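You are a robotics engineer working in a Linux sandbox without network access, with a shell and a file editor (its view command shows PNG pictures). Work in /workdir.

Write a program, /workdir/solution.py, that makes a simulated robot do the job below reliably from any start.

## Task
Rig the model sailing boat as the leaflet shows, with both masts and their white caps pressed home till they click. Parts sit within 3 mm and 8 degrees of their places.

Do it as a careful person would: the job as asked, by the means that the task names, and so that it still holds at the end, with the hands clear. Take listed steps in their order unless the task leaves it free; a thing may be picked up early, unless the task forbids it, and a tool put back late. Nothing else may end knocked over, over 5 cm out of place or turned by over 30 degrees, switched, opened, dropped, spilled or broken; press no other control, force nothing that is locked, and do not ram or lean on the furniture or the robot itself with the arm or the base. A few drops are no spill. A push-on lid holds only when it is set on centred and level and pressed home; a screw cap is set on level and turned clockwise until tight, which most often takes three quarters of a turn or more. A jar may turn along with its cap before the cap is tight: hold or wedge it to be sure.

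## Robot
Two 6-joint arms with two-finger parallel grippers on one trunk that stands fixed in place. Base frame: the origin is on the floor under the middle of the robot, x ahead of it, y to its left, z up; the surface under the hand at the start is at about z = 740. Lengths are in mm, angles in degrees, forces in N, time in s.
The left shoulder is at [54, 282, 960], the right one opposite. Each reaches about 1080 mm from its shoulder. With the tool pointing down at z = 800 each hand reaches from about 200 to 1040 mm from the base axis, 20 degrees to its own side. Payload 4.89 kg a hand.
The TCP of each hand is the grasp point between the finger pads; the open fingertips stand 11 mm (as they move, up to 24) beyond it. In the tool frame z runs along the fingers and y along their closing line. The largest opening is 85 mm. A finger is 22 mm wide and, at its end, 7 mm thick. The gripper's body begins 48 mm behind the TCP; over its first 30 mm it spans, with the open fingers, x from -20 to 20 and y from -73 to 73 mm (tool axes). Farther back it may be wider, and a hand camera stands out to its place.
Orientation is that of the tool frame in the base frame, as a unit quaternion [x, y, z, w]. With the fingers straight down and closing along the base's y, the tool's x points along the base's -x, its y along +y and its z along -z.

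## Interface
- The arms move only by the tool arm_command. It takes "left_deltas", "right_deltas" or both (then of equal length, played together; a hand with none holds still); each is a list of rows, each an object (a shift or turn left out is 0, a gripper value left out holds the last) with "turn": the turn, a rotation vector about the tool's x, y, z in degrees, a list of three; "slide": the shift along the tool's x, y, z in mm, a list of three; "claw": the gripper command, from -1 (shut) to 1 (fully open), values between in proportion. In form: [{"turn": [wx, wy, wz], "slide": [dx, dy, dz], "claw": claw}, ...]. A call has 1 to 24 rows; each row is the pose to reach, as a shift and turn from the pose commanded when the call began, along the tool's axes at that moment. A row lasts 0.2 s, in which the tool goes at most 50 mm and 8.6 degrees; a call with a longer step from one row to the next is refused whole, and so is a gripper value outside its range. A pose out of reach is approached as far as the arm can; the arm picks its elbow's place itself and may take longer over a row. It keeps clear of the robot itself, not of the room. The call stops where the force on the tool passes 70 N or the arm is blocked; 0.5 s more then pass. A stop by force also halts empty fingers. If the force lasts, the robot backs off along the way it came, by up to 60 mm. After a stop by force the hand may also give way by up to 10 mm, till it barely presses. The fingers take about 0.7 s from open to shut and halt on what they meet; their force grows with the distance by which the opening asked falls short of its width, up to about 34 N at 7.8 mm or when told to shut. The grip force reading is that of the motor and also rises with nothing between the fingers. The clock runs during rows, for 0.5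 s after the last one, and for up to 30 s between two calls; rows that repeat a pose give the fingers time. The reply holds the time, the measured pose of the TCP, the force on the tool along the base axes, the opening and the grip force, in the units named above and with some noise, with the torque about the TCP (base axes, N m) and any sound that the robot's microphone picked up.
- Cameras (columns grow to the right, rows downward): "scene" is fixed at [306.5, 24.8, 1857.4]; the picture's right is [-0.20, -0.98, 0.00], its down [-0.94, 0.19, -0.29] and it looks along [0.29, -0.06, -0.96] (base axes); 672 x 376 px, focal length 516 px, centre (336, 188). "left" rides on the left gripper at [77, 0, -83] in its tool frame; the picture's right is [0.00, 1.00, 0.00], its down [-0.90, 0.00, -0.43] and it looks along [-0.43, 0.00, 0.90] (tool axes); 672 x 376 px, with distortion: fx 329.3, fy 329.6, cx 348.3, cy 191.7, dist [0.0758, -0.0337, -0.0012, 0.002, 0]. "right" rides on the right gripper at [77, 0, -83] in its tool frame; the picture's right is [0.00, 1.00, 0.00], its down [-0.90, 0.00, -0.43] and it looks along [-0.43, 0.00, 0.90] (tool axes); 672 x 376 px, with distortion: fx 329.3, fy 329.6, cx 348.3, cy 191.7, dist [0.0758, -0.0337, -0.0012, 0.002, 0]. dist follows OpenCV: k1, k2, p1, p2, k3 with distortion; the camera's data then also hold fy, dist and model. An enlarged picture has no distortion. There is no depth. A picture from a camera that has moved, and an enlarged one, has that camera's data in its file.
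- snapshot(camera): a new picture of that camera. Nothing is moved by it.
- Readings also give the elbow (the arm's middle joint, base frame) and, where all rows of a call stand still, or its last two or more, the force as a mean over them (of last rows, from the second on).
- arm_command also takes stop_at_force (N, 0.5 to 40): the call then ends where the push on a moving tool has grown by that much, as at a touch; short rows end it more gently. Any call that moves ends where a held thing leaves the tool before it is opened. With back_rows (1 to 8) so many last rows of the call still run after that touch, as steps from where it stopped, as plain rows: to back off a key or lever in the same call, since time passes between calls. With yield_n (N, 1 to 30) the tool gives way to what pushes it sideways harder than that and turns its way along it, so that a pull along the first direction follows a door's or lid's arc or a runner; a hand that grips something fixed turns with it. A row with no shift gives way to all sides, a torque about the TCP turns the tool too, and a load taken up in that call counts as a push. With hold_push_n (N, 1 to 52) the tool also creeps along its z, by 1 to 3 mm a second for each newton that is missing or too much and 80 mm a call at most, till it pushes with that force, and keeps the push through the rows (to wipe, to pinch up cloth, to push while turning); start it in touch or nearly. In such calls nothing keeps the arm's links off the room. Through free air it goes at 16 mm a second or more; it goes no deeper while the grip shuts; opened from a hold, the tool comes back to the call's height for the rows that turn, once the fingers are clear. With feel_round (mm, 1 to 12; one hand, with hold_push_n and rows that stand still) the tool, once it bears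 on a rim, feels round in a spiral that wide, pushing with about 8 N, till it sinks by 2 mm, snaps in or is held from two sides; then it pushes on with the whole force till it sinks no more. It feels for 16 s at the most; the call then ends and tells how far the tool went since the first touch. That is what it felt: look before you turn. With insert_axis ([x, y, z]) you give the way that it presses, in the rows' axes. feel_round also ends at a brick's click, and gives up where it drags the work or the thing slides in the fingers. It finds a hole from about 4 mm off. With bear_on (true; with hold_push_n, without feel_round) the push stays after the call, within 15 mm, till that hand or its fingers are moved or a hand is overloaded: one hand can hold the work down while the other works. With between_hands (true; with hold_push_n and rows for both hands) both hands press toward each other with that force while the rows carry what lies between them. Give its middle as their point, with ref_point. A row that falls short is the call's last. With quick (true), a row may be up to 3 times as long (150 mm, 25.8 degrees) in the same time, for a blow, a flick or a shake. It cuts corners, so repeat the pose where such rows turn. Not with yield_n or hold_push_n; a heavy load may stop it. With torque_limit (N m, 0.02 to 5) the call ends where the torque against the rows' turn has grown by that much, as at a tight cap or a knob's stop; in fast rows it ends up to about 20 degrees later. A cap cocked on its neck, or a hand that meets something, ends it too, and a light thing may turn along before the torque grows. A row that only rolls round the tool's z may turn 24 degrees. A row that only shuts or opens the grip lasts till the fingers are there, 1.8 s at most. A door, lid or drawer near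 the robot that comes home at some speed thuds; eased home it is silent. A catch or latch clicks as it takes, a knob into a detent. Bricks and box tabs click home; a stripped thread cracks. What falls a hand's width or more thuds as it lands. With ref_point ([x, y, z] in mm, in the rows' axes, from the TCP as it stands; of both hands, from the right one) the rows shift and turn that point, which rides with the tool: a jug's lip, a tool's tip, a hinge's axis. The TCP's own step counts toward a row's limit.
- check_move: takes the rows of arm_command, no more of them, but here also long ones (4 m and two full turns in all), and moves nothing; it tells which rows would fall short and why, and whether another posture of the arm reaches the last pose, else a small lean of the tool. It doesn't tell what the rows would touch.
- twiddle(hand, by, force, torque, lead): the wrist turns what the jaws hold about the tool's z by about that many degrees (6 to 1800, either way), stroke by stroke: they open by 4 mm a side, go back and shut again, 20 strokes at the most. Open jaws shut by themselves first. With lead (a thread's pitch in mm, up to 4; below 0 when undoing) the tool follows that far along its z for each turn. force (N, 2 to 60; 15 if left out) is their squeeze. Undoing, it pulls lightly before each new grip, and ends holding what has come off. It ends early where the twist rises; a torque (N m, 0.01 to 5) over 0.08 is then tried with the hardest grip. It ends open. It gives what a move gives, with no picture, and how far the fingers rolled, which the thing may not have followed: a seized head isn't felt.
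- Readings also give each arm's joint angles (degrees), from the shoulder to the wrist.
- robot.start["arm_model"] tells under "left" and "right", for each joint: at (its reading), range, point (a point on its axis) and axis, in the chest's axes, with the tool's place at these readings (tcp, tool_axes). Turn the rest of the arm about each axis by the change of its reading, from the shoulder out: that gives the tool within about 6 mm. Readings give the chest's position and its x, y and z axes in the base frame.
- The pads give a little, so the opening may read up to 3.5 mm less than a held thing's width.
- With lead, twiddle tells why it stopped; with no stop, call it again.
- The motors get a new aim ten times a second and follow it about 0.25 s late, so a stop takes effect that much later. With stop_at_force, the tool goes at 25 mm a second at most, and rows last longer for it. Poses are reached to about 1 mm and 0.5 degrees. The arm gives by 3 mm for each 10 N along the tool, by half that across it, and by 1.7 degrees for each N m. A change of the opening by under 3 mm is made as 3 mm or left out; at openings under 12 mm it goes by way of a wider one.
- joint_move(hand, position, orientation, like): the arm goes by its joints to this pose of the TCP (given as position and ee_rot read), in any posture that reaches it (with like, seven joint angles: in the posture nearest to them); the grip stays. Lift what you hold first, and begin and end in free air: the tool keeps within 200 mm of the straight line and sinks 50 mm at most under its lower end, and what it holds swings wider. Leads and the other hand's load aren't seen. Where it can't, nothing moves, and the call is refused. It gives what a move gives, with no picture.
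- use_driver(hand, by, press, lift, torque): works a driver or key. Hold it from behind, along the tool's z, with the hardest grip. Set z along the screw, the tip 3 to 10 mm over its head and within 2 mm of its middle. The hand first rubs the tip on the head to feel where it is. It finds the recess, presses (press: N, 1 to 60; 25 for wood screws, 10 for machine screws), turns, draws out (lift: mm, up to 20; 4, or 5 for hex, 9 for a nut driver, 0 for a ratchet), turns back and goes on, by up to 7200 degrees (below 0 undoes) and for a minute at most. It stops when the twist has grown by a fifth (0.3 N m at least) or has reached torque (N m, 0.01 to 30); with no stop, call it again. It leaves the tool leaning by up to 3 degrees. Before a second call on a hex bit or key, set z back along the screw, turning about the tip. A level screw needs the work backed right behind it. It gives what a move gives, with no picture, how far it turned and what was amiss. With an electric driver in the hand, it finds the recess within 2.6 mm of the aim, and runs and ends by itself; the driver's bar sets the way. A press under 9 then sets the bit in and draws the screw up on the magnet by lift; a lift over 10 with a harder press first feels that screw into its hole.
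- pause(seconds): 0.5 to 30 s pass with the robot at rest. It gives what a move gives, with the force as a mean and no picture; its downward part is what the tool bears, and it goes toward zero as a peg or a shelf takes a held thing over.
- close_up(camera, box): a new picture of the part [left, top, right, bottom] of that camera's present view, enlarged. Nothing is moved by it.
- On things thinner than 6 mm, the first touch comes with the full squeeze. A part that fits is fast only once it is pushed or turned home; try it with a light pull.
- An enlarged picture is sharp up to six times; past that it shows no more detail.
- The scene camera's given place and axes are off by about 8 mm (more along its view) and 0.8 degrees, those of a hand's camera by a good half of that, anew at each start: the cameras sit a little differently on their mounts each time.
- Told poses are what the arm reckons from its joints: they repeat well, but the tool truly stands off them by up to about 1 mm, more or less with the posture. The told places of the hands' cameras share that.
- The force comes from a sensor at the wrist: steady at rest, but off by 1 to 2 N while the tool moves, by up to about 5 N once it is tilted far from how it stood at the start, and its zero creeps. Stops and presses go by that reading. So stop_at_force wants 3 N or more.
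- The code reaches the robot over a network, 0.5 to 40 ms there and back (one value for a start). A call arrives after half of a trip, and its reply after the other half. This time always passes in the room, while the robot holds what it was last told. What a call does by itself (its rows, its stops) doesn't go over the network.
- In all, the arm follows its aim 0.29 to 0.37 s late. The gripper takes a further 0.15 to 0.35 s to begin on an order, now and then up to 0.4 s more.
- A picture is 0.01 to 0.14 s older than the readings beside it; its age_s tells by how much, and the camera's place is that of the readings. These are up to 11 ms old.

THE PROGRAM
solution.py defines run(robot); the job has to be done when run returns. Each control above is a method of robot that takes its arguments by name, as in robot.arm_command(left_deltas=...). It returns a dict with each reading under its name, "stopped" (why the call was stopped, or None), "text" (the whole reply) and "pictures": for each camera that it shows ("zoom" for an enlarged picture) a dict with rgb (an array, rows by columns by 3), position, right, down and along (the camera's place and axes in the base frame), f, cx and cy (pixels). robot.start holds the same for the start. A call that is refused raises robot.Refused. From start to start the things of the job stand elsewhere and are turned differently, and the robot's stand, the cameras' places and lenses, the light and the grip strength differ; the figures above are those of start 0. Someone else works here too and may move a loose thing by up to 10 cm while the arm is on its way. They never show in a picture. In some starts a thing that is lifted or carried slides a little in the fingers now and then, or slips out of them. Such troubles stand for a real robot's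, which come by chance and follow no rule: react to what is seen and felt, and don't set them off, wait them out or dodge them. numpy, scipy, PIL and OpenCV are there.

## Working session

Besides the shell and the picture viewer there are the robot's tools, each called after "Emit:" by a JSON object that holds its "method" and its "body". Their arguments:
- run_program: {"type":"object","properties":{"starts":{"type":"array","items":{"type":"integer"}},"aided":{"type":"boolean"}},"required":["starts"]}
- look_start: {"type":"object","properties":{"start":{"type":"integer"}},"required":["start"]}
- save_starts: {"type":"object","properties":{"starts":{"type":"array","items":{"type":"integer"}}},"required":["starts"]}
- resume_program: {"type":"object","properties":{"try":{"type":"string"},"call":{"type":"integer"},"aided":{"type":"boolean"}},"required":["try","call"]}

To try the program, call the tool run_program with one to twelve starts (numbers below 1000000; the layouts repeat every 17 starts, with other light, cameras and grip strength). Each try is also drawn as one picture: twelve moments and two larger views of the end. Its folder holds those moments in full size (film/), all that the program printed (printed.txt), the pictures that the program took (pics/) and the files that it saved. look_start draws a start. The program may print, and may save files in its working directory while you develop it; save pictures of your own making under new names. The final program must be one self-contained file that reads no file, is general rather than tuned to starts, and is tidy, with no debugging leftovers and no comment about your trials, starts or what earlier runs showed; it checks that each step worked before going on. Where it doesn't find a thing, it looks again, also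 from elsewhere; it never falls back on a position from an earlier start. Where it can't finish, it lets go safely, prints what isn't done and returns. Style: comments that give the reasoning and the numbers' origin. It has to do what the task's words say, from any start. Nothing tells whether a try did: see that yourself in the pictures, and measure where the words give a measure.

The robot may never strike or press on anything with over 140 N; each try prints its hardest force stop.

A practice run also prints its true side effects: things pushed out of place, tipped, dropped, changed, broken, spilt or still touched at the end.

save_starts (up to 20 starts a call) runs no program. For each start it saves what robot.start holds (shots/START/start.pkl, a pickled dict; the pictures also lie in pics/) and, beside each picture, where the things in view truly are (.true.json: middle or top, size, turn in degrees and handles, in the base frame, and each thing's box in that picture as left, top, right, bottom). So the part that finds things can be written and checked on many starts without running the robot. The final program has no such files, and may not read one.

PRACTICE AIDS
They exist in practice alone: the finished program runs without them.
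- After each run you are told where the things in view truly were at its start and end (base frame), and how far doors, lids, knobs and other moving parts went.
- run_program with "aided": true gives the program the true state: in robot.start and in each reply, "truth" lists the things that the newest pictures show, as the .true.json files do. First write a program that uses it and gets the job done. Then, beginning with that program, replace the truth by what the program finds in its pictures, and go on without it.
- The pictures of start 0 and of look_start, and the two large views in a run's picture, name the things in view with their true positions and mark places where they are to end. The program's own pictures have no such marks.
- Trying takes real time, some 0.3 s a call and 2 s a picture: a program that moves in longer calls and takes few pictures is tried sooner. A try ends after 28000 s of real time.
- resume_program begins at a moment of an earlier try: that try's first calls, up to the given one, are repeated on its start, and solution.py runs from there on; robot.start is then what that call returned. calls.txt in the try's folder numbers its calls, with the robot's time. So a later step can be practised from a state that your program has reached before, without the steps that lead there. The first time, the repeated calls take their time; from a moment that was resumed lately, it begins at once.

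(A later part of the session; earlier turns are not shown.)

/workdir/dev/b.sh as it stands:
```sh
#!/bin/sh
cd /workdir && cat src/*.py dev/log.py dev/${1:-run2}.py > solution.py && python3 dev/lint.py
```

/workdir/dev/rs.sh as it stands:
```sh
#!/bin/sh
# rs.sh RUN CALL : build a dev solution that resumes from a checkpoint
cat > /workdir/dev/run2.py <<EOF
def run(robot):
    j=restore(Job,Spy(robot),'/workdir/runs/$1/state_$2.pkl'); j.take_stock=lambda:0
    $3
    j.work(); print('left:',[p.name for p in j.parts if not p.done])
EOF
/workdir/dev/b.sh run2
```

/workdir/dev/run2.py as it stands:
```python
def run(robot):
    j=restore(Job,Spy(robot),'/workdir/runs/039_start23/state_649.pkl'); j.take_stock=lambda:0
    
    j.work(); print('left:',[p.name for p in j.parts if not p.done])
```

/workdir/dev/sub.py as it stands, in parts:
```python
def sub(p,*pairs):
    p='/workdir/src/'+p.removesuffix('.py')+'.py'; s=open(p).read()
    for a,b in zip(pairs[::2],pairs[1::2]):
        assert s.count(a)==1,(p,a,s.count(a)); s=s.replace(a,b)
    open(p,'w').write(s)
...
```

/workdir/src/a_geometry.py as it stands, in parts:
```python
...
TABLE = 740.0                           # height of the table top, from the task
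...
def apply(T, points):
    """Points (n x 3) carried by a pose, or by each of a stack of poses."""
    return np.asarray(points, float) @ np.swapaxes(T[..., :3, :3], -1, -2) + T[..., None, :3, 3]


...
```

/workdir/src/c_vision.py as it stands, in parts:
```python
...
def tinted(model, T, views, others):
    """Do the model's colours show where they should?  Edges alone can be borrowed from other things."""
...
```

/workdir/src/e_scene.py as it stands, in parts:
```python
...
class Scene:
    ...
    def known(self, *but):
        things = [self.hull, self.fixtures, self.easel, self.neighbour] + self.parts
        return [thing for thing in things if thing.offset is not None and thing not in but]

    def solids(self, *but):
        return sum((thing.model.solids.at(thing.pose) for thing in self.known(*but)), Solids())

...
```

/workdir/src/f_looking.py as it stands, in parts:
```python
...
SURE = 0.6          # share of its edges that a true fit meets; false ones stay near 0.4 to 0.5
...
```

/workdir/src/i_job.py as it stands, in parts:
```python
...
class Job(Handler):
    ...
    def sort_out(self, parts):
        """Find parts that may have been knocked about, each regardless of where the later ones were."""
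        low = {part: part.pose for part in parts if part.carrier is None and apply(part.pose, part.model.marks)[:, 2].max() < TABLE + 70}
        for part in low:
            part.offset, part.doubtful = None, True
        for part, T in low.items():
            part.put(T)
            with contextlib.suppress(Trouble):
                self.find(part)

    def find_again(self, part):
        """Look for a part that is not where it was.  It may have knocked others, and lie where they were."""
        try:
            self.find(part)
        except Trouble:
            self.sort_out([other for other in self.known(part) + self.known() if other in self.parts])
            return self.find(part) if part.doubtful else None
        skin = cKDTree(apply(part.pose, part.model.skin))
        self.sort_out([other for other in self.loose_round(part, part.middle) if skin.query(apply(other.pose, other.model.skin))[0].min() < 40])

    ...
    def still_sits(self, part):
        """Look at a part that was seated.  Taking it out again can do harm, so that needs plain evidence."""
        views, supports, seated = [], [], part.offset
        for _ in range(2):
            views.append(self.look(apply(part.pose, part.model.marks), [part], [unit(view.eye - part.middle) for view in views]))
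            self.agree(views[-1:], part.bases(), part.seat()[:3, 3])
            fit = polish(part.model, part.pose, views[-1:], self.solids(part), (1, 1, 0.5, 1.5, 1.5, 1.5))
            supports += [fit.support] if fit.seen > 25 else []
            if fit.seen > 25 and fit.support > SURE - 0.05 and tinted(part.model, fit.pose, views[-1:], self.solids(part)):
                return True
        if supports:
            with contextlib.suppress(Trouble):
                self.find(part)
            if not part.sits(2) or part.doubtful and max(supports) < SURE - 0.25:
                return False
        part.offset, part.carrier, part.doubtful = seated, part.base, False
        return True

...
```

```bash
cd /workdir && cut -c1-170 runs/040_start23/log.txt | head -70
```

```text
  cand mainsail v0-1  []  0.8s
  cand mainsail v0-1 any [0.86 0.61 0.55] [441.7  17.5 747.6] yaw -178.3 tilt 90.0 4.0s
  cand mainsail v2-3  [0.85] [442.1  18.4 748.9] yaw -178.4 tilt 90.8 0.7s
  cand mainsail v4-4  [0.85] [440.2  18.4 753.9] yaw -179.0 tilt 92.6 0.5s
   #662  [432.7, 166.5, 767.6] F[-0.2, -1.9, 1.2] o16.7 F by as much as was asked; the commanded pose now lies on th
 picked mainsail #663 o12.0
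== mainsail done=False call 664 t=1253
 plan mainsail cost 46 1s left pt [  0.   0. 155.] w12 c30 tilt 18 stage [ 382.2 -176.2  747.5] yaw -12.9 tilt 90.0 
   short #666 left 2.0 [ 354.86 -321.2   796.67] 740.0 [[471.0, -181.0, 1050.0], [361.0, -256.0, 1050.0], [416.0, -337.0, 1030.0]]
   #669  [355.2, -321.1, 767.5] F[0.8, -0.5, -2.2] o12.0 F by as much as was asked; the commanded pose now lies on th
== mainsail done=False call 671 t=1273
  cand mainsail v6-7  [0.85] [ 382.6 -175.7  748.7] yaw -12.7 tilt 90.7 0.7s
 plan mainsail cost 47 3s right pt [0.  0.  5.5] w15 c0 tilt 2 stage [ 748.9   47.  1092.8] yaw -170.0 tilt 50.0 left pt [  0.   0. 152.] w12 c0 tilt 0
   short #676 left 2.4 [ 381.96  560.5  1148.67] 678.0 [[217.0, 582.0, 1391.0], [313.0, 490.0, 1391.0], [382.0, 561.0, 1391.0]]
  cand mainsail v8-8  [0.72] [ 382.6 -175.5  747.6] yaw -12.9 tilt 90.0 0.4s
 picked mainsail #681 o14.8
  held v10 True 0.78 hand [ 1.3  0.5  1.3 -0.2  1.1 -0. ]
 picked mainsail #690 o12.0
   short #694 right 3.6 [ 381.34 -560.6  1146.73] 680.0 [[216.0, -582.0, 1389.0], [312.0, -489.0, 1389.0], [381.0, -561.0, 1389.0]]
  line v11 #697 0.76 miss [ 4.1  2.1 46.8] hand [-3.1 -1.7  5.5 -0.2 -0.3  0.4]
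  line v12 #702 0.75/0.77 miss [-1.5 -0.4 46.6] hand [-1.  -1.5 -0.8 -0.1 -0.3 -0.3]
  line v14 #705 0.74/0.76 miss [-0.  -0.8 32.2] hand [-1.8 -1.4 -1.1 -0.1 -0.3 -0.3]
   #706  [535.7, -48.4, 998.6] F[0.5, -0.5, -0.1] o12.0 F by as much as was asked; the commanded pose now lies on th
  line v16 #708 0.81/0.82 miss [0.2 0.2 1. ] hand [-1.7 -1.5 -0.5 -0.  -0.2 -0.2]
   short #709 left 2.1 [534.96 -48.3  998.47] 622.0 [[525.0, 117.0, 1241.0], [452.0, 6.0, 1241.0], [536.0, -49.0, 1240.0]]
   #710  [535.4, -47.8, 997.5] F[-1.3, 2.0, 10.4] o12.0  heard: snap
   short #711 left 3.1 [534.56 -47.6  997.47] 620.0 [[524.0, 119.0, 1240.0], [451.0, 7.0, 1240.0], [535.0, -47.0, 1239.0]]
  inspect mainsail v18+  0.78/0.85 [ 0.4 -0.1  0.1  0.   0.  -0.4] True clicked
== mainsail done=True call 716 t=1361
 plan foresail cost 0 0s right pt [  0.    0.  122.5] w12 c0 tilt 2  right pt [  0.    0.  122.5] w12 c0 tilt 0
  cand foresail v20-20  [0.79] [ 630.4 -435.5  780.6] yaw 119.9 tilt 2.2 0.3s
 picked foresail #722 o12.0
  line v21 #725 0.77 miss [ 1.1  0.6 52.1] hand [-0.7 -0.5  0.2 -0.1 -0.1 -0.3]
  line v22 #729 0.74/0.69 miss [ 0.   0.1 39.7] hand [-1.6  0.1  0.7 -0.1 -0.  -0.5]
  line v24 #732 0.76/0.72 miss [-0.1  0.1 31.9] hand [-1.9 -0.3  1.1 -0.1  0.2 -0.6]
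   #733  [534.2, -133.4, 970.5] F[-0.4, -0.3, 1.5] o12.0 F by as much as was asked; the commanded pose now lies on th
  line v26 #735 0.75/0.76 miss [-0.5 -0.2  0.9] hand [-1.9 -0.1  1.2 -0.2  0.3 -0.2]
   short #736 right 2.5 [ 535.94 -134.1   970.73] 575.0 [[480.0, -291.0, 1213.0], [441.0, -164.0, 1213.0], [537.0, -134.0, 1213.0]]
   #737  [534.8, -133.7, 970.6] F[-2.0, -0.3, 11.8] o12.0 
   #738  [535.1, -133.8, 970.4] F[-1.7, -0.2, 20.6] o12.0 
   #739  [534.2, -133.0, 968.0] F[-3.3, 0.0, 23.4] o12.0  heard: snap
   #740  [534.2, -133.0, 967.9] F[-0.9, 1.1, 9.7] o12.0 
   short #741 right 2.4 [ 535.04 -133.2   968.03] 577.0 [[478.0, -291.0, 1210.0], [439.0, -163.0, 1210.0], [534.0, -134.0, 1210.0]]
  inspect foresail v28+  0.80/0.79 [ 0.3  0.  -0.1  0.   0.2 -0.3] True clicked
== foresail done=True call 745 t=1412
 plan mainsail's cap cost 7 2s left pt [0. 0. 8.] w18 c1 tilt 15  left pt [0. 0. 8.] w18 c1 tilt 15
  cand mainsail's cap v30-30  [0.88 0.88] [ 346.3 -404.7  740. ] yaw 133.6 tilt 0.0 0.3s
 picked mainsail's cap #752 o17.7
  held v31 False 0.17 hand [-0.1 -0.   0.  -0.1 -0.   0.2]
!! #756 advance: the mainsail's cap is not in the hand as it was
  hull [537.2  17.2 740.2] yaw -90.3 tilt 0.1
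== recovered call 766 t=1466
 plan mainsail's cap cost 39 0s left pt [0. 0. 8.] w18 c1 tilt 0  left pt [0. 0. 8.] w18 c1 tilt 15
   short #767 right 3.7 [ 377.34 -558.7  1152.23] 684.0 [[212.0, -579.0, 1394.0], [308.0, -487.0, 1394.0], [377.0, -559.0, 1394.0]]
  line v35 #771 0.78 miss [ 1.3 -1.3 35. ] hand [-1.1  1.4  0.9 -0.2 -0.3 -0.3]
  line v36 #775 0.69/0.81 miss [ 0.3  0.3 22.5] hand [-0.8  1.5  0.5 -0.1 -1.   0.1]
  line v38 #778 0.76/0.78 miss [-0.1 -0.4 14. ] hand [-1.   2.2  0.5 -0.2 -1.3 -0.2]
   #779  [539.3, -42.5, 1026.5] F[0.2, -1.2, 0.0] o17.7 F by as much as was asked; the commanded pose now lies on th
  line v40 #781 0.74/0.76 miss [0.6 0.5 0.8] hand [-0.6  1.6  0.3 -0.2 -1.4 -0.6]
   #783  [539.1, -42.8, 1025.2] F[-0.6, 1.3, 7.2] o17.7  heard: snap
   short #784 left 2.4 [ 538.26  -42.6  1025.07] 620.0 [[541.0, 171.0, 1262.0], [479.0, 53.0, 1262.0], [568.0, 7.0, 1260.0]]
  inspect mainsail's cap v42+  0.85/0.81 [ 0.  -0.1 -0.5 -0.5 -0.3 -0. ] True clicked
== mainsail's cap done=True call 789 t=1507
 plan foresail's cap cost 1 0s right pt [0. 0. 8.] w18 c0 tilt 0  right pt [0. 0. 8.] w18 c0 tilt 0
  cand foresail's cap v44-44  [0.87 0.87] [ 839.6 -349.7  740. ] yaw 8.2 tilt 0.0 0.2s
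 picked foresail's cap #795 o18.1
  line v45 #799 0.73 miss [ 0.1  0.2 37.3] hand [ 0.2 -0.2 -0.1 -0.4 -0.2 -0.1]
  line v46 #803 0.69/0.74 miss [ 0.4  0.5 20.6] hand [-0.4 -0.   1.3 -0.4  1.2 -0.1]
  line v48 #806 0.76/0.75 miss [-0.   0.3 15. ] hand [-0.3 -0.1  0.9 -0.3  1.8 -0.1]
   #807  [535.1, -132.9, 995.5] F[0.4, -0.2, 2.2] o18.1 F by as much as was asked; the commanded pose now lies on th
```

View /workdir/runs/040_start23/film.png

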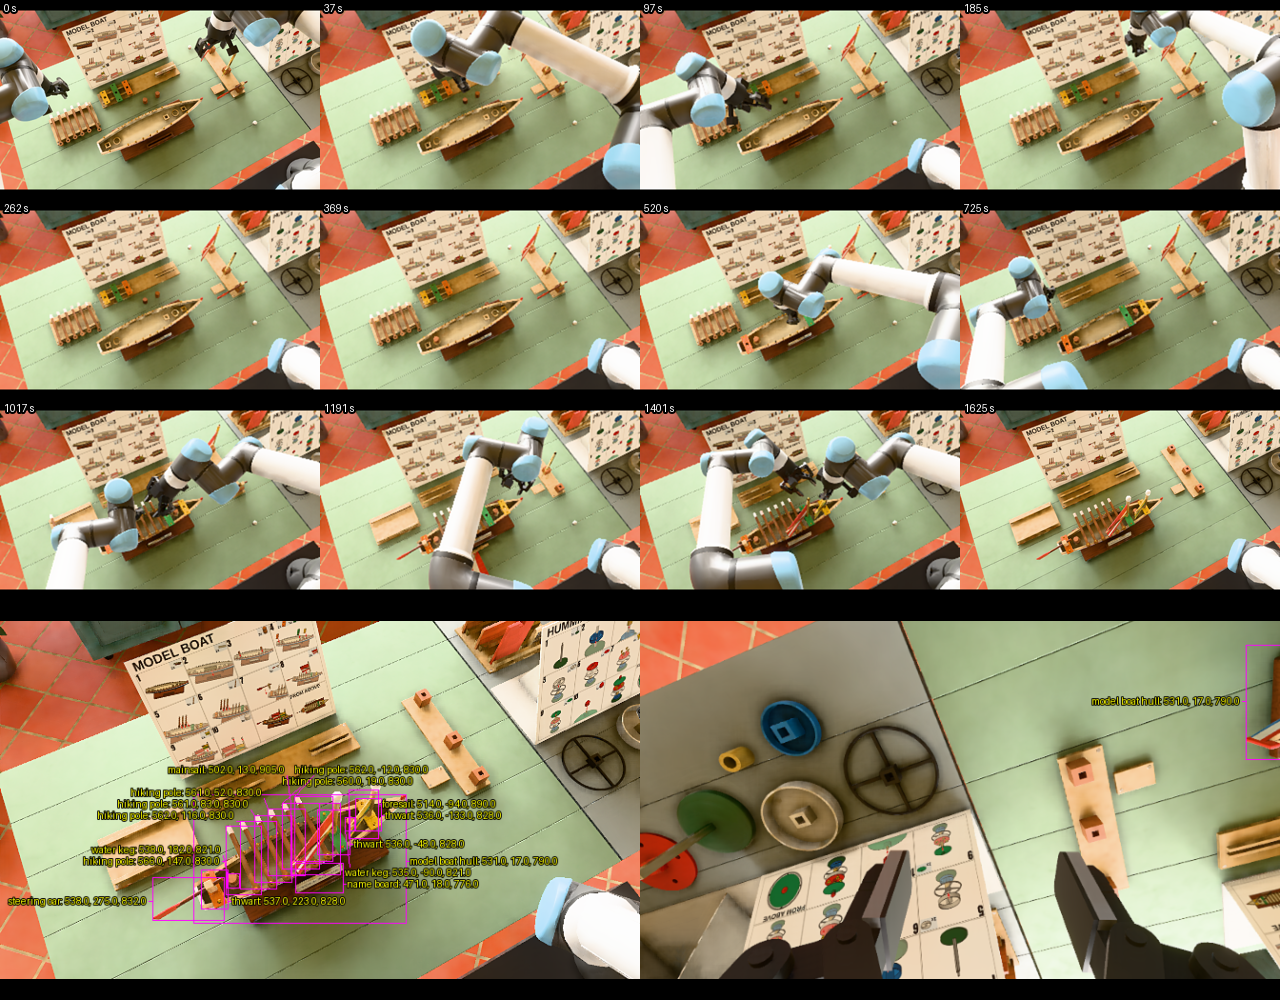

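```bash
cd /workdir && dev/rs.sh 034_start78 124 "j.next_part=lambda f=j.next_part: None if j.parts[1].done else f()"
```

```text
lint [] 2699
```

Emit:
{"method": "resume_program", "body": {"try": "034_start78", "call": 124}}

```text
start 78: the program ran to its end; ended at 704 s after 244 calls; force stops 0; side effects: none; picture: runs/041_start78/film.png
truly, at the start (base frame, mm): model boat hull middle [675.0, 66.0, 790.0], turned 90.0 degrees; hiking pole middle [533.0, -350.0, 763.0], turned 90.0 degrees; hiking pole middle [533.0, -318.0, 763.0], turned 90.0 degrees; hiking pole middle [533.0, -286.0, 763.0], turned 90.0 degrees; hiking pole middle [533.0, -254.0, 763.0], turned 90.0 degrees; hiking pole middle [533.0, -222.0, 763.0], turned 90.0 degrees; hiking pole middle [533.0, -190.0, 763.0], turned 90.0 degrees; thwart middle [480.0, -91.0, 761.0], turned 94.0 degrees; thwart middle [485.0, -45.0, 761.0], turned 90.0 degrees; thwart middle [484.0, 51.0, 751.0], turned 93.0 degrees; water keg middle [543.0, 200.0, 758.0], turned -30.0 degrees; name board middle [485.0, 215.0, 764.0], turned 90.0 degrees; steering oar middle [730.0, 434.0, 782.0], turned 90.0 degrees; mainsail middle [496.0, 446.0, 773.0], turned 70.0 degrees; foresail middle [644.0, 445.0, 837.0], turned 90.0 degrees; masthead cap middle [851.0, 240.0, 749.0], turned 62.0 degrees
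truly, at the end (base frame, mm): model boat hull middle [675.0, 66.0, 790.0], turned 90.0 degrees; hiking pole middle [533.0, -350.0, 763.0], turned 90.0 degrees; hiking pole middle [533.0, -318.0, 763.0], turned 90.0 degrees; hiking pole middle [533.0, -286.0, 763.0], turned 90.0 degrees; hiking pole middle [533.0, -254.0, 763.0], turned 90.0 degrees; hiking pole middle [533.0, -222.0, 763.0], turned 90.0 degrees; hiking pole middle [533.0, -190.0, 763.0], turned 90.0 degrees; thwart middle [480.0, -91.0, 761.0], turned 94.0 degrees; thwart middle [485.0, -45.0, 761.0], turned 90.0 degrees; thwart middle [484.0, 51.0, 751.0], turned 93.0 degrees; water keg middle [670.0, -100.0, 821.0], turned -42.0 degrees; water keg middle [379.0, 311.0, 758.0], turned -109.0 degrees; name board middle [714.0, 86.0, 767.0], turned -90.0 degrees; steering oar middle [730.0, 434.0, 782.0], turned 90.0 degrees; mainsail middle [496.0, 446.0, 773.0], turned 70.0 degrees; foresail middle [644.0, 445.0, 837.0], turned 90.0 degrees
advance: the aft keg is not where it was
left: ['name board', 'forward keg', 'orange thwart', 'green thwart', 'yellow thwart', 'pole 1', 'pole 2', 'pole 3', 'pole 4', 'pole 5', 'pole 6', 'steering oar', 'mainsail', 'foresail', "mainsail's cap", "foresail's cap"]
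```

```bash
cd /workdir && cut -c1-170 runs/041_start78/log.txt | grep -v "^  cand\|ink" | head -70
```

```text
 plan aft keg cost 0 0s right pt [-0. -0. -7.] w22 c0 tilt 0  right pt [-0. -0. -7.] w22 c0 tilt 0
   short #126 left 2.7 [ 379.32  560.21 1147.38] 683.0 [[212.0, 580.0, 1389.0], [309.0, 488.0, 1389.0], [377.0, 561.0, 1389.0]]
!! #128 advance: the aft keg is not where it was
  hull [668.5  64.6 740.6] yaw 90.0 tilt 0.4
   short #197 left 3.0 [ 380.12  560.21 1152.98] 681.0 [[215.0, 581.0, 1395.0], [311.0, 488.0, 1395.0], [380.0, 560.0, 1395.0]]
   short #245 left 2.5 [439.32 236.91 918.68] 751.0 [[293.0, 408.0, 1127.0], [286.0, 275.0, 1127.0], [383.0, 269.0, 1152.0]]
   short #266 left 3.7 [ 378.32  558.81 1146.88] 683.0 [[212.0, 580.0, 1389.0], [309.0, 488.0, 1389.0], [378.0, 560.0, 1389.0]]
   short #284 left 2.2 [439.52 240.81 915.38] 753.0 [[293.0, 410.0, 1125.0], [287.0, 277.0, 1125.0], [383.0, 273.0, 1149.0]]
  audit name board v4-96 True [ 0.4  0.1 -1.1 -1.5  0.7  0. ]
== recovered call 311 t=567
 plan aft keg cost 4 52s left pt [0. 0. 0.] w22 c4 tilt 0  left pt [0. 0. 0.] w22 c4 tilt 0
 picked aft keg #325 o22.3
  line v102 #328 0.87 miss [-0.8 -1.1 33.7] hand [-0.6 -1.   0.6 -0.3  0.3 -0.2]
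  line v103 #332 0.87/0.88 miss [-0.3  0.5 20.7] hand [-0.2 -0.7  0.4 -0.3 -0.2  0.1]
  line v105 #335 0.86/0.85 miss [-0.6  0.3 12.4] hand [-0.2 -0.9  0.4 -0.5 -0.1  0.2]
   #336  [675.1, -105.1, 840.1] F[0.5, 0.5, 0.7] o22.3 F by as much as was asked; the commanded pose now lies on th
  line v107 #338 0.85/0.69 miss [0.4 0.1 0.2] hand [ 0.  -0.9  0.2 -0.4 -0.1 -0.2]
  inspect aft keg v109+  0.84/0.85 [-0.1 -0.1  0.1  0.1 -0.1 -0. ] True 
== aft keg done=True call 342 t=651
   short #349 right 2.7 [ 690.28  -68.41 1020.22] 682.0 [[661.0, -293.0, 1258.0], [634.0, -163.0, 1258.0], [731.0, -143.0, 1247.0]]
  hull [669.1  64.7 740.6] yaw 89.9 tilt 0.1
  audit name board v114-119 False [-21.2 -23.7  -9.5 -66.9   0.4  -0. ]
!! #368 left: ['name board', 'forward keg', 'orange thwart', 'green thwart', 'yellow thwart', 'pole 1', 'pole 2', 'pole 3', 'pole 4', 'pole 5', 'pole 6', 'steering oar', 
```

View /workdir/runs/041_start78/film.png

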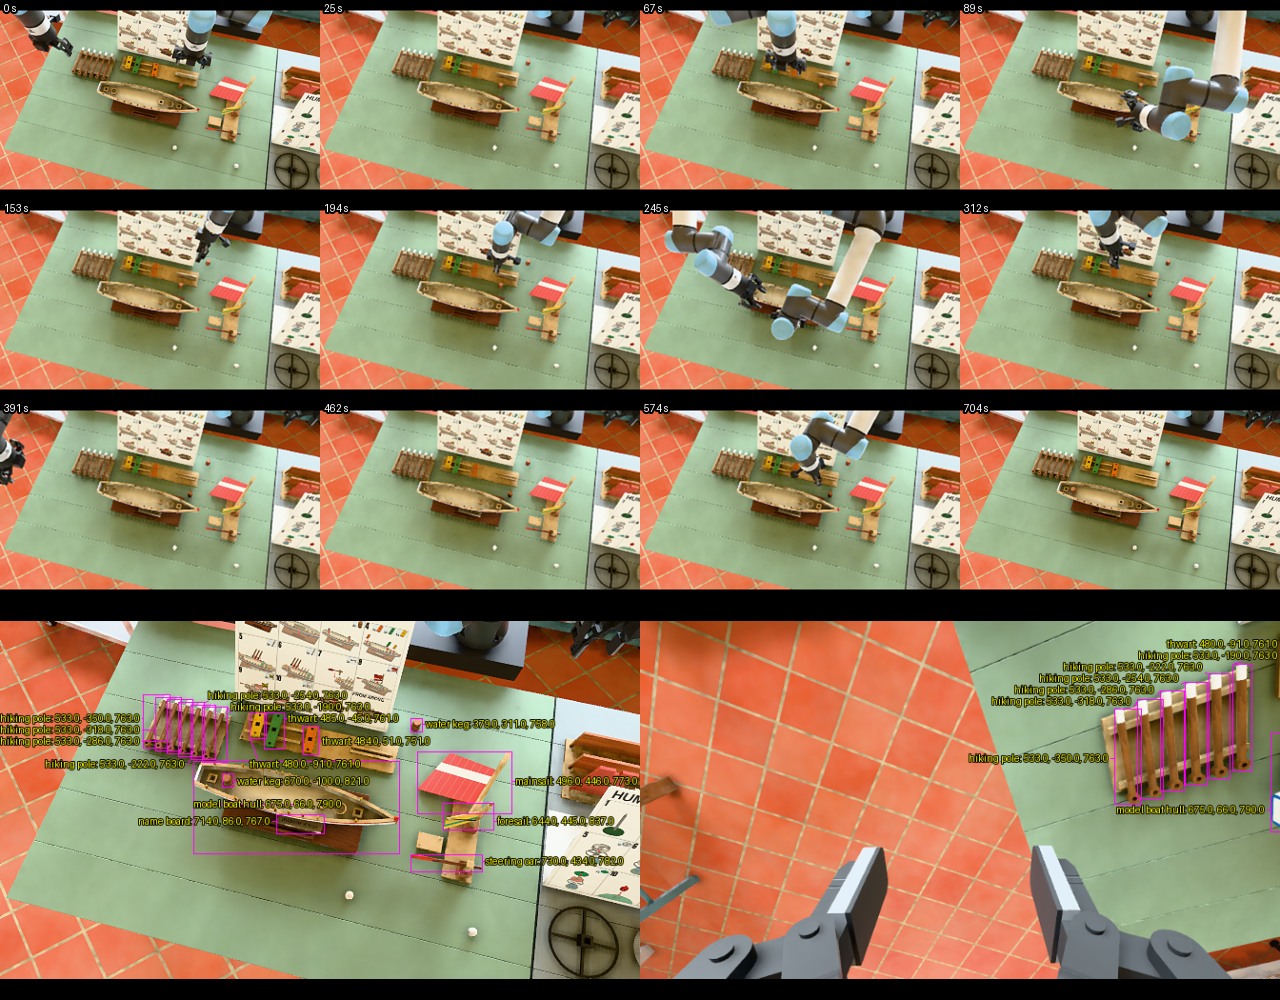

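```bash
cd /workdir/dev && cat > e.py <<'EOF'
from sub import *
sub('i_job', '''            supports += [fit.support] if fit.seen > 25 else []
            if fit.seen > 25 and fit.support > SURE - 0.05 and tinted(part.model, fit.pose, views[-1:], self.solids(part)):
                return True
''', '''            if fit.seen > 25:
                supports.append(fit.support * tinted(part.model, fit.pose, views[-1:], self.solids(part)))
                if supports[-1] > SURE - 0.05:
                    return True
''')
EOF
cat sub.py; python3 e.py; cd ..; cat src/f_looking.py
```

```text
def sub(p,*pairs):
    p='/workdir/src/'+p.removesuffix('.py')+'.py'; s=open(p).read()
    for a,b in zip(pairs[::2],pairs[1::2]):
        assert s.count(a)==1,(p,a,s.count(a)); s=s.replace(a,b)
    open(p,'w').write(s)
def cut(p,a,b,new):
    p='/workdir/src/'+p.removesuffix('.py')+'.py'; s=open(p).read(); i=s.index(a); j=len(s) if b is None else s.index(b,i); open(p,'w').write(s[:i]+new+s[j:])


# ---------------------------------------------------------------------------- looking

SURE = 0.6          # share of its edges that a true fit meets; false ones stay near 0.4 to 0.5
HULL_PLAY = (1.5, 1.5, 1, 0.2, 0.2, 0.4)    # how far the arms' errors may seem to move the hull
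SMALL = 25.0        # from afar, a thing of less radius can't be told upright from upside down


def sighting(target, ways, yaws, distance, dip=19.0):
    """Tool poses whose camera looks at the target from the given directions.

    The line of sight runs dip degrees off the tool's axis, which is well above the fingers in the picture.
    """
    R = turn(swing(-Z, -ways)) @ turn(np.multiply.outer(yaws, Z)) @ DOWN @ turn(dip * Y)
    return pose(target + distance * ways - R @ CAMERA[:3, 3], R)


def jittered(model, T, shift, twist, count=800):
    spread = RANDOM.normal(size=(count, 6)) * np.repeat([shift, twist], 3) * RANDOM.random((count, 1))
    return T @ pose(model.middle + spread[:, :3], turn(spread[:, 3:])) @ pose(-model.middle)


class Lookout(Scene):
    """Finds the things with the hand cameras."""

    def shoot(self, arm, points, margin=14.0):
        """An enlarged picture of the points, with a margin in millimetres round them."""
        whole = self.robot.start["pictures"][arm.side]
        size = np.array(np.shape(whole["rgb"])[1::-1], float)
        q = apply(inverse(arm.tool @ arm.mount @ arm.camera_error), points)
        depth = np.maximum(q[:, 2:], 30)
        uv, pad = q[:, :2] / depth * whole["f"] + (whole["cx"], whole["cy"]), margin / depth * whole["f"]
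        low, high = np.clip((uv - pad).min(0), 0, size), np.clip((uv + pad).max(0), 0, size)
        extent = size * np.clip(max((high - low) / size), 0.2, 1)
        corner = np.clip((low + high - extent) / 2, 0, size - extent)
        return self.zoom(arm, np.concatenate([corner, corner + extent]))

    def zoom(self, arm, box):
        reply = arm.listen(self.robot.close_up(camera=arm.side, box=[int(round(v)) for v in box]))
        return View(reply["pictures"]["zoom"], arm, self.other(arm).body)

    def viewpoints(self, arm, target, distance):
        slant, bearing, yaw = patch((5, 20, 35, 50), range(0, 360, 30), range(0, 360, 30)).T
        ways = (turn(bearing[:, None] * Z) @ turn(slant[:, None] * Y))[:, :, 2]
        tools = sighting(target, ways, yaw, distance)
        ok = arm.reaches(tools, 8) & (tools[:, 2, 2] < -0.55)
        return tools[ok], ways[ok]

    def take_post(self, points, but=(), unlike=(), margin=14.0, apart=32.0, avoid=NOWHERE):
        """Bring a free arm's camera to where it sees the points well, apart degrees from the directions unlike."""
        target = points.mean(0)
        distance = 170 + 1.2 * (norm(points - target).max() + margin)
        # Seen edge on, the board looks just like its slot.
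        faces, options = [np.linalg.svd(points - target)[2][2] for part in but if len(but) == 1 and part.slotted], []
        for arm in [arm for arm in self.arms if not self.load(arm)]:
            for further in (0, 70, 150):
                tools, ways = self.viewpoints(arm, target, distance + further)
                cost = (further / 6 + angle(ways, Z) / 3 + angle(tools[:, :3, 2], -Z) / 4 + norm(tools[:, :3, 3] - arm.tool[:3, 3]) / 40
                        + abs(arm.posture(tools)[1] - arm.posture(arm.tool)[1]) / 12 + RANDOM.uniform(0, 4, len(tools)))
                for way in unlike:
                    cost += 2 * np.maximum(apart - angle(ways, way), 0)
                for face in faces:
                    cost += 2 * np.maximum(25 - abs(angle(ways, face) - 90), 0)
                options += [(c, arm, tool) for c, tool in zip(cost, tools)]
        busy = [arm for arm in self.arms if self.load(arm)]
        solids = sum((arm.body for arm in busy), self.solids(*but))
        skin, best = np.vstack([self.skin(), avoid] + [arm.skin(arm.tool, arm.opening) for arm in busy]), (np.inf,)
        for cost, arm, tool in sorted(options, key=lambda option: option[0])[:600]:
            if cost > best[0]:
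                break
            cost += 110 * solids.hide(points, (tool @ CAMERA)[:3, 3]).mean()
            if cost < best[0] and self.clearance(arm, tool[None], 85, skin) > 28:
                best = cost, arm, tool
        if len(best) == 1:
            raise Trouble("no viewpoint")
        self.give_way(best[1])
        self.travel(*best[1:], 60)
        return best[1]

    def look(self, points, but=(), unlike=(), margin=14.0):
        return self.shoot(self.take_post(points, but, unlike, margin), points, margin)

    def survey(self):
        """Picture the whole table from 470 mm above it, in overlapping strips and from alternate sides."""
        views = []
        for arm in self.arms:
            if self.load(arm):
                continue
            self.give_way(arm)
            for x, y in ((600, 550), (780, 420), (600, 290), (760, 160), (600, 30)):
                eye, aim = np.array([x, arm.sign * y, TABLE + 470]), np.array([x / 2 + 360, arm.sign * y, TABLE])
                self.travel(arm, sighting(aim, unit(eye - aim), -arm.sign * 90.0, norm(eye - aim), 15), 85)
                views += [self.zoom(arm, box) for box in ((0, 30, 356, 229), (316, 30, 672, 229))]
        return views

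    def candidates(self, thing, views, hints=(), anywhere=False):
        """Possible poses of a thing, best first: near the hinted poses, or anywhere in the views."""
        model, riders = thing.model, [part for part in self.parts if part.carrier is thing]
        solids = self.solids(thing, *riders).grown(2)      # so that their edges aren't taken for its own
        masks = masks_for(views, self.skin(*[t for t in self.known() if t is not self.fixtures]),
                          self.skin(self.fixtures, thing, *riders))
        poses = []
        for hint in hints:
            poses += list(search(model, jittered(model, hint, 8, 8), masks, 3.5, 16))
        if anywhere:
            seeds = guesses(model, masks, 20000, lambda places: self.on_table(places, 12))  # the leaflet shows every colour
            middles, lowest = apply(seeds, model.middle[None])[:, 0], apply(seeds, model.marks)[..., 2].min(1)
            gaps = cKDTree(self.skin(thing, *riders)).query(middles, distance_upper_bound=model.radius + 5)[0]
            # Leave out guesses that are off the table, inside something or up in the air.
            seeds = seeds[self.on_table(middles) & (gaps > 0.7 * np.ptp(model.skin, axis=0).min() / 2)
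                          & ((lowest < TABLE + 3) | np.isfinite(gaps))]
            poses += list(search(model, seeds, masks, 3 + model.radius / 20, 60)) if len(seeds) else []
        sheet = self.easel.model.solids[:1].grown(-15 * Y).at(self.easel.pose @ pose(3 * X))    # as far off as it may be
        # What has dropped may lie where it knocked a keg or a cap away.
        light = [part for part in self.parts if part.carrier is None and part.model.radius < SMALL and part.model is not model]
        around = self.solids(thing, self.easel, self.neighbour, *riders, *light) + sheet
        fits = [refine(model, T, views, solids) for T in poses + list(hints)]
        fits += [polish(model, hint, views, solids, (1.5, 1.5, 1, 1.5, 1.5, 2), tries=4) for hint in hints]
        fits = [next((option for option in self.settled(thing, fit, views, solids) if self.plausible(thing, option.pose, around)), None)
                for fit in fits]
        # A white or brown thing in the shade may lose its colour; a big one is never all in the shade.
        fits = [fit for fit in fits if fit and (model.radius < SMALL or thing.near_seat(fit.pose) or tinted(model, fit.pose, views, solids))]
        if not fits:
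            return []
        poses = np.array([fit.pose for fit in fits])
        merits = np.array([fit.support for fit in fits]) + 0.3 * rate(model, poses, masks, 1.2)
        merits -= [0 if thing.held else 0.02 * max(self.leeway(thing, T, around) - 1.5, 0) for T in poses]
        for hint in hints:                                      # things mostly stay where and as they were
            near = norm(apply(poses, model.middle[None]) - apply(hint, model.middle[None]))[:, 0] < 4
            merits += near * (0.1 + 0.05 * (angle(poses[:, :3, 2], hint[:3, 2]) < 5))
        return [fits[i] for i in distinct(model, poses, merits, 6, 6)]

    def settled(self, part, fit, views, solids):
        """Most things rest level, on the table or a fixture: such poses near a fit that the pictures allow, then the fit."""
        model = part.model
        ups = np.vstack([model.ups, -model.ups]) @ fit.pose[:3, :3].T
        up, middle = ups[ups[:, 2].argmax()], apply(fit.pose, [model.middle])[0]
        if angle(up, Z) < 16 and fit.support > SURE - 0.2:
            top = middle + up * ((apply(fit.pose, model.marks) - middle) @ up).max()    # which the pictures show best
            level = pose(top, turn(swing(up, Z))) @ shifted(fit.pose, -top)
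            way = middle - views[0].eye if len(views) == 1 else -Z          # one picture tells depth poorly
            rises = [TABLE + floor - apply(level, model.marks)[:, 2].min() for floor in part.floors]
            options = [refine(model, shifted(level, way * rise / min(way[2], -0.5 * norm(way))), views, solids, (3, 3, 0.15, 0.1, 0.1, 4))
                       for rise in rises if abs(rise) < 11.5 and not part.near_seat(level)]
            options.sort(key=lambda option: -option.support)
            options.append(refine(model, level, views, solids, (2, 2, 2, 0.1, 0.1, 4)))
            yield from (option for option in options if option.support > fit.support - 0.05)
        yield fit

    def leeway(self, thing, T, solids):
        """A part's least gap to the solids and the table; below zero where it would be inside them."""
        if thing.near_seat(T):
            return 0.0      # the models have no holes for pins and pegs
        skin = apply(T, np.vstack([thing.model.skin[::3], thing.model.solids.frames[:, :3, 3]]))
        return min(solids.gap(skin, 10), skin[:, 2].min() - TABLE)

    def plausible(self, thing, T, solids):
        """A part can't be inside another or in the table, and doesn't hang in the air."""
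        if thing.held:
            hand = gripper_model(round(thing.grip.width)).solids.at(thing.carrier.tool)
            return -2 < hand.gap(apply(T, thing.model.skin), 5) < 2.5
        return -3 < self.leeway(thing, T, solids) < 6 and self.on_table(apply(T, [thing.model.middle]))[0]

    def agree(self, views, things, place):
        """Correct the poses of the hull and of what sits on it by the first view, and the other views by them.

        The arms' errors differ by a millimetre or two from view to view; this takes them out round the
        given place.  Tells for each thing whether it is where it was thought to be, or out of sight.
        """
        there = []
        for thing in things:
            play = HULL_PLAY if thing is self.hull else (2, 2, 0.3, 0.7, 0.7, 3) if thing.clicks else (0.6, 0.6, 0.05, 0.03, 0.03, 0.7)
            for view in views:
                trust = np.array(play if view is views[0] else (1.5, 1.5, 1.5, 0.1, 0.1, 0.1))
                fit = refine(thing.model, thing.pose, [view], self.solids(thing), trust, pose(place))
                if fit.support < SURE + 0.08 and fit.seen >= 60:
                    wider = polish(thing.model, thing.pose, [view], self.solids(thing), trust * (2, 2, 1, 1, 1, 1), pose(place), tries=25)
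                    fit = wider if wider.support > fit.support + 0.04 else fit
                if view is views[0]:
                    there.append(fit.support > SURE - 0.1 or fit.seen < 60)
                    if fit.support > SURE - 0.1:
                        thing.put(fit.pose, thing.carrier)
                elif fit.support > SURE - 0.1:
                    view.told = thing.pose @ inverse(fit.pose) @ view.told
        return there

    def confirm(self, thing, T):
        """Look closely from two sides at where a part should be; note its pose if it is there or near by."""
        for _ in range(3):
            views, marks = [], apply(T, thing.model.marks)
            for _ in range(2):
                views.append(self.look(marks, [thing], [unit(view.eye - marks.mean(0)) for view in views]))
            if thing.ready and norm(marks.mean(0) - thing.seat()[:3, 3]) < 120:
                self.agree(views, thing.bases(), thing.seat()[:3, 3])
            hints = [T] + [rest for rest in self.rests(thing) if norm(rest[:3, 3] - T[:3, 3]) < 50][:1]
            fits = self.candidates(thing, views, hints)
            if not fits or fits[0].support < SURE + 0.15 or thing.model.radius < SMALL:
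                fits = self.candidates(thing, views, hints, anywhere=True)
            # A fit counts only where the pictures were aimed at it, and so show all of it.
            aimed = [fit for fit in fits[:2] if norm(apply(fit.pose, thing.model.marks).mean(0) - marks.mean(0)) < 12]
            if aimed and aimed[0].support > SURE and (aimed[0] is fits[0] or thing.model.radius < SMALL):
                T = aimed[0].pose if thing.model.lettering is None else self.right_way_up(thing, aimed[0].pose, views)
                if T is not None:
                    thing.note(T)
                return T is not None
            if not fits or fits[0].support < SURE - 0.1 or aimed and aimed[0] is fits[0]:
                break
            T = fits[0].pose
        return False

    def right_way_up(self, part, T, views):
        """Of a pose and its upside-down twin, the one that the lettering bears out, or else the upright one.

        None where the face is bare: the rails of the board's holder have its size and colour.
        """
        poses, marks = T @ pose(R=turn([0 * Y, 180 * Y])), apply(T, part.model.marks)
        for _ in range(3):
            inks = np.array([legibility(part.model, T, views, self.solids(part)) for T in poses])
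            if inks.max() < UNREAD:
                return None
            if inks.max() > 3 * inks.min():
                return poses[inks.argmax()]
            views = views + [self.look(marks, [part], [unit(view.eye - marks.mean(0)) for view in views])]
        return poses[poses[:, 2, 2].argmax()]

    def rests(self, part):
        """The places in the fixtures that are for such a part and that no other has taken."""
        rests = [self.fixtures.pose @ rest for rest in part.rests]
        return [T for T in rests if self.plausible(part, T, self.solids(part))]

    def find(self, part, views=None):
        """Look for a part where it was, then round that place, then all over the table."""
        last, part.doubtful = part.pose, True
        fooled = part.misses > 1        # grips that keep failing may be aimed at a look-alike, so others come first
        part.misses *= not fooled
        if last is not None and not fooled and self.confirm(part, last):
            return
        for attempt in range(3):
            if attempt or views is None:
                views = self.survey() if attempt or last is None or fooled else self.look_round(last[:3, 3])
            poses = [fit.pose for fit in self.candidates(part, views, self.rests(part), anywhere=True)[:4]]
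            if fooled:
                poses = [T for T in poses if norm(T[:3, 3] - last[:3, 3]) > 20][:2] + [last]
            if any(self.confirm(part, T) for T in poses):
                return
        raise Trouble(f"the {part.name} was not found")

    def look_round(self, place):
        """Three wide views of the table within 150 mm of a place."""
        points, views = np.append(place[:2], TABLE + 20) + patch((-90, 90), (-90, 90), [0]), []
        for _ in range(3):
            views.append(self.look(points, self.parts, [unit(view.eye - points.mean(0)) for view in views], margin=60))
        return views

    def find_standing(self, thing, views, within_x, within_y):
        """The hull or the fixtures, which stand level on the table, turned any way."""
        x, y, yaw = patch(steps(*within_x, 25), steps(*within_y, 25), range(0, 360, 10)).T
        seeds = pose(np.column_stack([x, y, TABLE + 0 * x]), turn(yaw[:, None] * Z))
        masks = masks_for(views, loose=self.skin(thing, self.fixtures, *self.parts))
        fits = [refine(thing.model, T, views, trust=(8, 8, 2, 0.3, 0.3, 3))
                for T in search(thing.model, seeds, masks, 14, 60, (1, 1, 0, 0, 0, 1))]
        merits = rate(thing.model, np.array([fit.pose for fit in fits]), masks, 2.5) + [fit.support for fit in fits]
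        return fits[merits.argmax()]

    def calibrate_camera(self, arm):
        """Five views of the hull, turned as far from each other as the arm allows; returns where they put it."""
        target = apply(self.hull.pose, [GUNWALE * Z])[0]
        tools = self.viewpoints(arm, target, 330)[0]
        tools = tools[(tools[:, 2, 3] > TABLE + 270) & (tools[:, 2, 2] < -0.75)]    # above the masts and the easel
        chosen = [tools[tools[:, 2, 2].argmin()]]
        while len(chosen) < 5:
            apart = np.min([turned(tools, T) for T in chosen], 0)
            chosen.append(tools[apart.argmax()])
        self.give_way(arm)
        views = []
        for tool in sorted(chosen, key=lambda T: arm.posture(T)[1]):
            self.travel(arm, tool, 85)
            views.append(self.zoom(arm, (150, 30, 550, 254)))
        self.hull.put(calibrate(arm, self.hull.model, self.hull.pose, views))
        return self.hull.pose[:3, 3]

    def take_stock(self):
        """Find everything, and calibrate both cameras on the way."""
        for arm in self.arms:
            arm.move(shifted(arm.tool, (TABLE + 390 - arm.tool[2, 3]) * Z), arm.home, opening=85)
        views = self.survey()
        for arm in self.arms:
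            arm.gains = white_balance([view for view in views if view.arm is arm])
        self.hull.put(self.find_standing(self.hull, views, (400, 1000), (-350, 350)).pose)
        places = {arm: self.calibrate_camera(arm) for arm in self.arms[::-1]}
        for arm, place in places.items():
            arm.bias = arm.bias + (places[self.other(arm)] - place) / 2
        self.hull.put(pose(sum(places.values()) / 2, self.hull.pose[:3, :3]))
        self.hull.doubtful = False
        fit = self.find_standing(self.fixtures, views, (400, 1000), (-200, 200))
        if fit.support < SURE - 0.23:       # the parts hide some of their edges; false fits stay under 0.3
            raise Trouble("the tray and the holders were not found")
        self.fixtures.put(fit.pose)
        self.spot_parts(views)
        for part in sorted(self.parts, key=lambda part: -part.model.radius):
            if part.doubtful:
                with contextlib.suppress(Trouble):      # it is looked for again when its turn comes
                    self.find(part, views)

    def spot_parts(self, views):
        """Note what the survey shows of the easel and the parts."""
        self.neighbour.put(self.fixtures.pose)
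        seeds = self.fixtures.pose @ pose(patch([0], steps(-80, 80, 3), [0]))
        self.easel.put(seeds[rate(self.easel.model, seeds, masks_for(views), 3).argmax()])
        # Big things first: what they explain can no longer pass for a keg or a cap.
        for part in sorted(self.parts, key=lambda part: -part.model.radius):
            rests = self.rests(part)[:1]
            fits = self.candidates(part, views, rests)
            if not fits or fits[0].support < SURE + 0.1:
                fits = self.candidates(part, views, rests, anywhere=True)
            if fits and fits[0].support > SURE - 0.1:
                part.put(fits[0].pose)
                part.doubtful = fits[0].support < SURE + 0.1 or part.model.radius < SMALL or part.model.lettering is not None
```

```bash
cd /workdir/dev && cat > e.py <<'EOF'
from sub import *
sub('i_job', '''        low = {part: part.pose for part in parts if part.carrier is None and apply(part.pose, part.model.marks)[:, 2].max() < TABLE + 70}
''', '''        lying = [part for part in parts if part.carrier is None and part.pose is not None]
        low = {part: part.pose for part in lying if apply(part.pose, part.model.marks)[:, 2].max() < TABLE + 70}
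''', '''            self.sort_out([other for other in self.known(part) + self.known() if other in self.parts])
''', '''            self.sort_out(sorted(self.parts, key=lambda other: other is part))
''')
EOF
python3 e.py; cd ..; dev/rs.sh 034_start78 124 "j.parts[0].done=False; j.parts[0].doubtful=True; j.next_part=lambda f=j.next_part: None if j.parts[0].done or j.parts[0].tries>=16 else f()"
```

```text
lint [] 2701
```

Emit:
{"method": "resume_program", "body": {"try": "034_start78", "call": 124}}

```text
start 78: the program ran to its end; ended at 1736 s after 581 calls; force stops 2, the hardest at 76 N; side effects: none; picture: runs/042_start78/film.png
truly, at the start (base frame, mm): model boat hull middle [675.0, 66.0, 790.0], turned 90.0 degrees; hiking pole middle [533.0, -350.0, 763.0], turned 90.0 degrees; hiking pole middle [533.0, -318.0, 763.0], turned 90.0 degrees; hiking pole middle [533.0, -286.0, 763.0], turned 90.0 degrees; hiking pole middle [533.0, -254.0, 763.0], turned 90.0 degrees; hiking pole middle [533.0, -222.0, 763.0], turned 90.0 degrees; hiking pole middle [533.0, -190.0, 763.0], turned 90.0 degrees; thwart middle [480.0, -91.0, 761.0], turned 94.0 degrees; thwart middle [485.0, -45.0, 761.0], turned 90.0 degrees; thwart middle [484.0, 51.0, 751.0], turned 93.0 degrees; water keg middle [543.0, 200.0, 758.0], turned -30.0 degrees; name board middle [485.0, 215.0, 764.0], turned 90.0 degrees; steering oar middle [730.0, 434.0, 782.0], turned 90.0 degrees; mainsail middle [496.0, 446.0, 773.0], turned 70.0 degrees; foresail middle [644.0, 445.0, 837.0], turned 90.0 degrees; masthead cap middle [851.0, 240.0, 749.0], turned 62.0 degrees
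truly, at the end (base frame, mm): model boat hull middle [678.0, 63.0, 790.0], turned 90.0 degrees; hiking pole middle [533.0, -350.0, 763.0], turned 90.0 degrees; hiking pole middle [533.0, -318.0, 763.0], turned 90.0 degrees; hiking pole middle [533.0, -286.0, 763.0], turned 90.0 degrees; hiking pole middle [533.0, -254.0, 763.0], turned 90.0 degrees; hiking pole middle [533.0, -222.0, 763.0], turned 90.0 degrees; hiking pole middle [533.0, -190.0, 763.0], turned 90.0 degrees; thwart middle [480.0, -91.0, 761.0], turned 94.0 degrees; thwart middle [485.0, -45.0, 761.0], turned 90.0 degrees; thwart middle [484.0, 51.0, 751.0], turned 93.0 degrees; water keg middle [543.0, 200.0, 758.0], turned -30.0 degrees; water keg middle [379.0, 311.0, 758.0], turned -109.0 degrees; name board middle [713.0, 85.0, 763.0], turned -89.0 degrees; steering oar middle [730.0, 434.0, 782.0], turned 90.0 degrees; mainsail middle [496.0, 446.0, 773.0], turned 70.0 degrees; foresail middle [644.0, 445.0, 837.0], turned 90.0 degrees
advance: no way was found to get at the name board
advance: no way was found to get at the name board
advance: the left arm fell short of its goal
advance: no way was found to get at the name board
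advance: no way was found to get at the name board
advance: no way was found to get at the name board
advance: no way was found to get at the name board
advance: the left arm was stopped on its way
advance: no way was found to get at the name board
advance: no way was found to get at the name board
advance: no way was found to get at the name board
advance: no way was found to get at the name board
left: ['name board', 'aft keg', 'forward keg', 'orange thwart', 'green thwart', 'yellow thwart', 'pole 1', 'pole 2', 'pole 3', 'pole 4', 'pole 5', 'pole 6', 'steering oar', 'mainsail', 'foresail', "mainsail's cap", "foresail's cap"]
```

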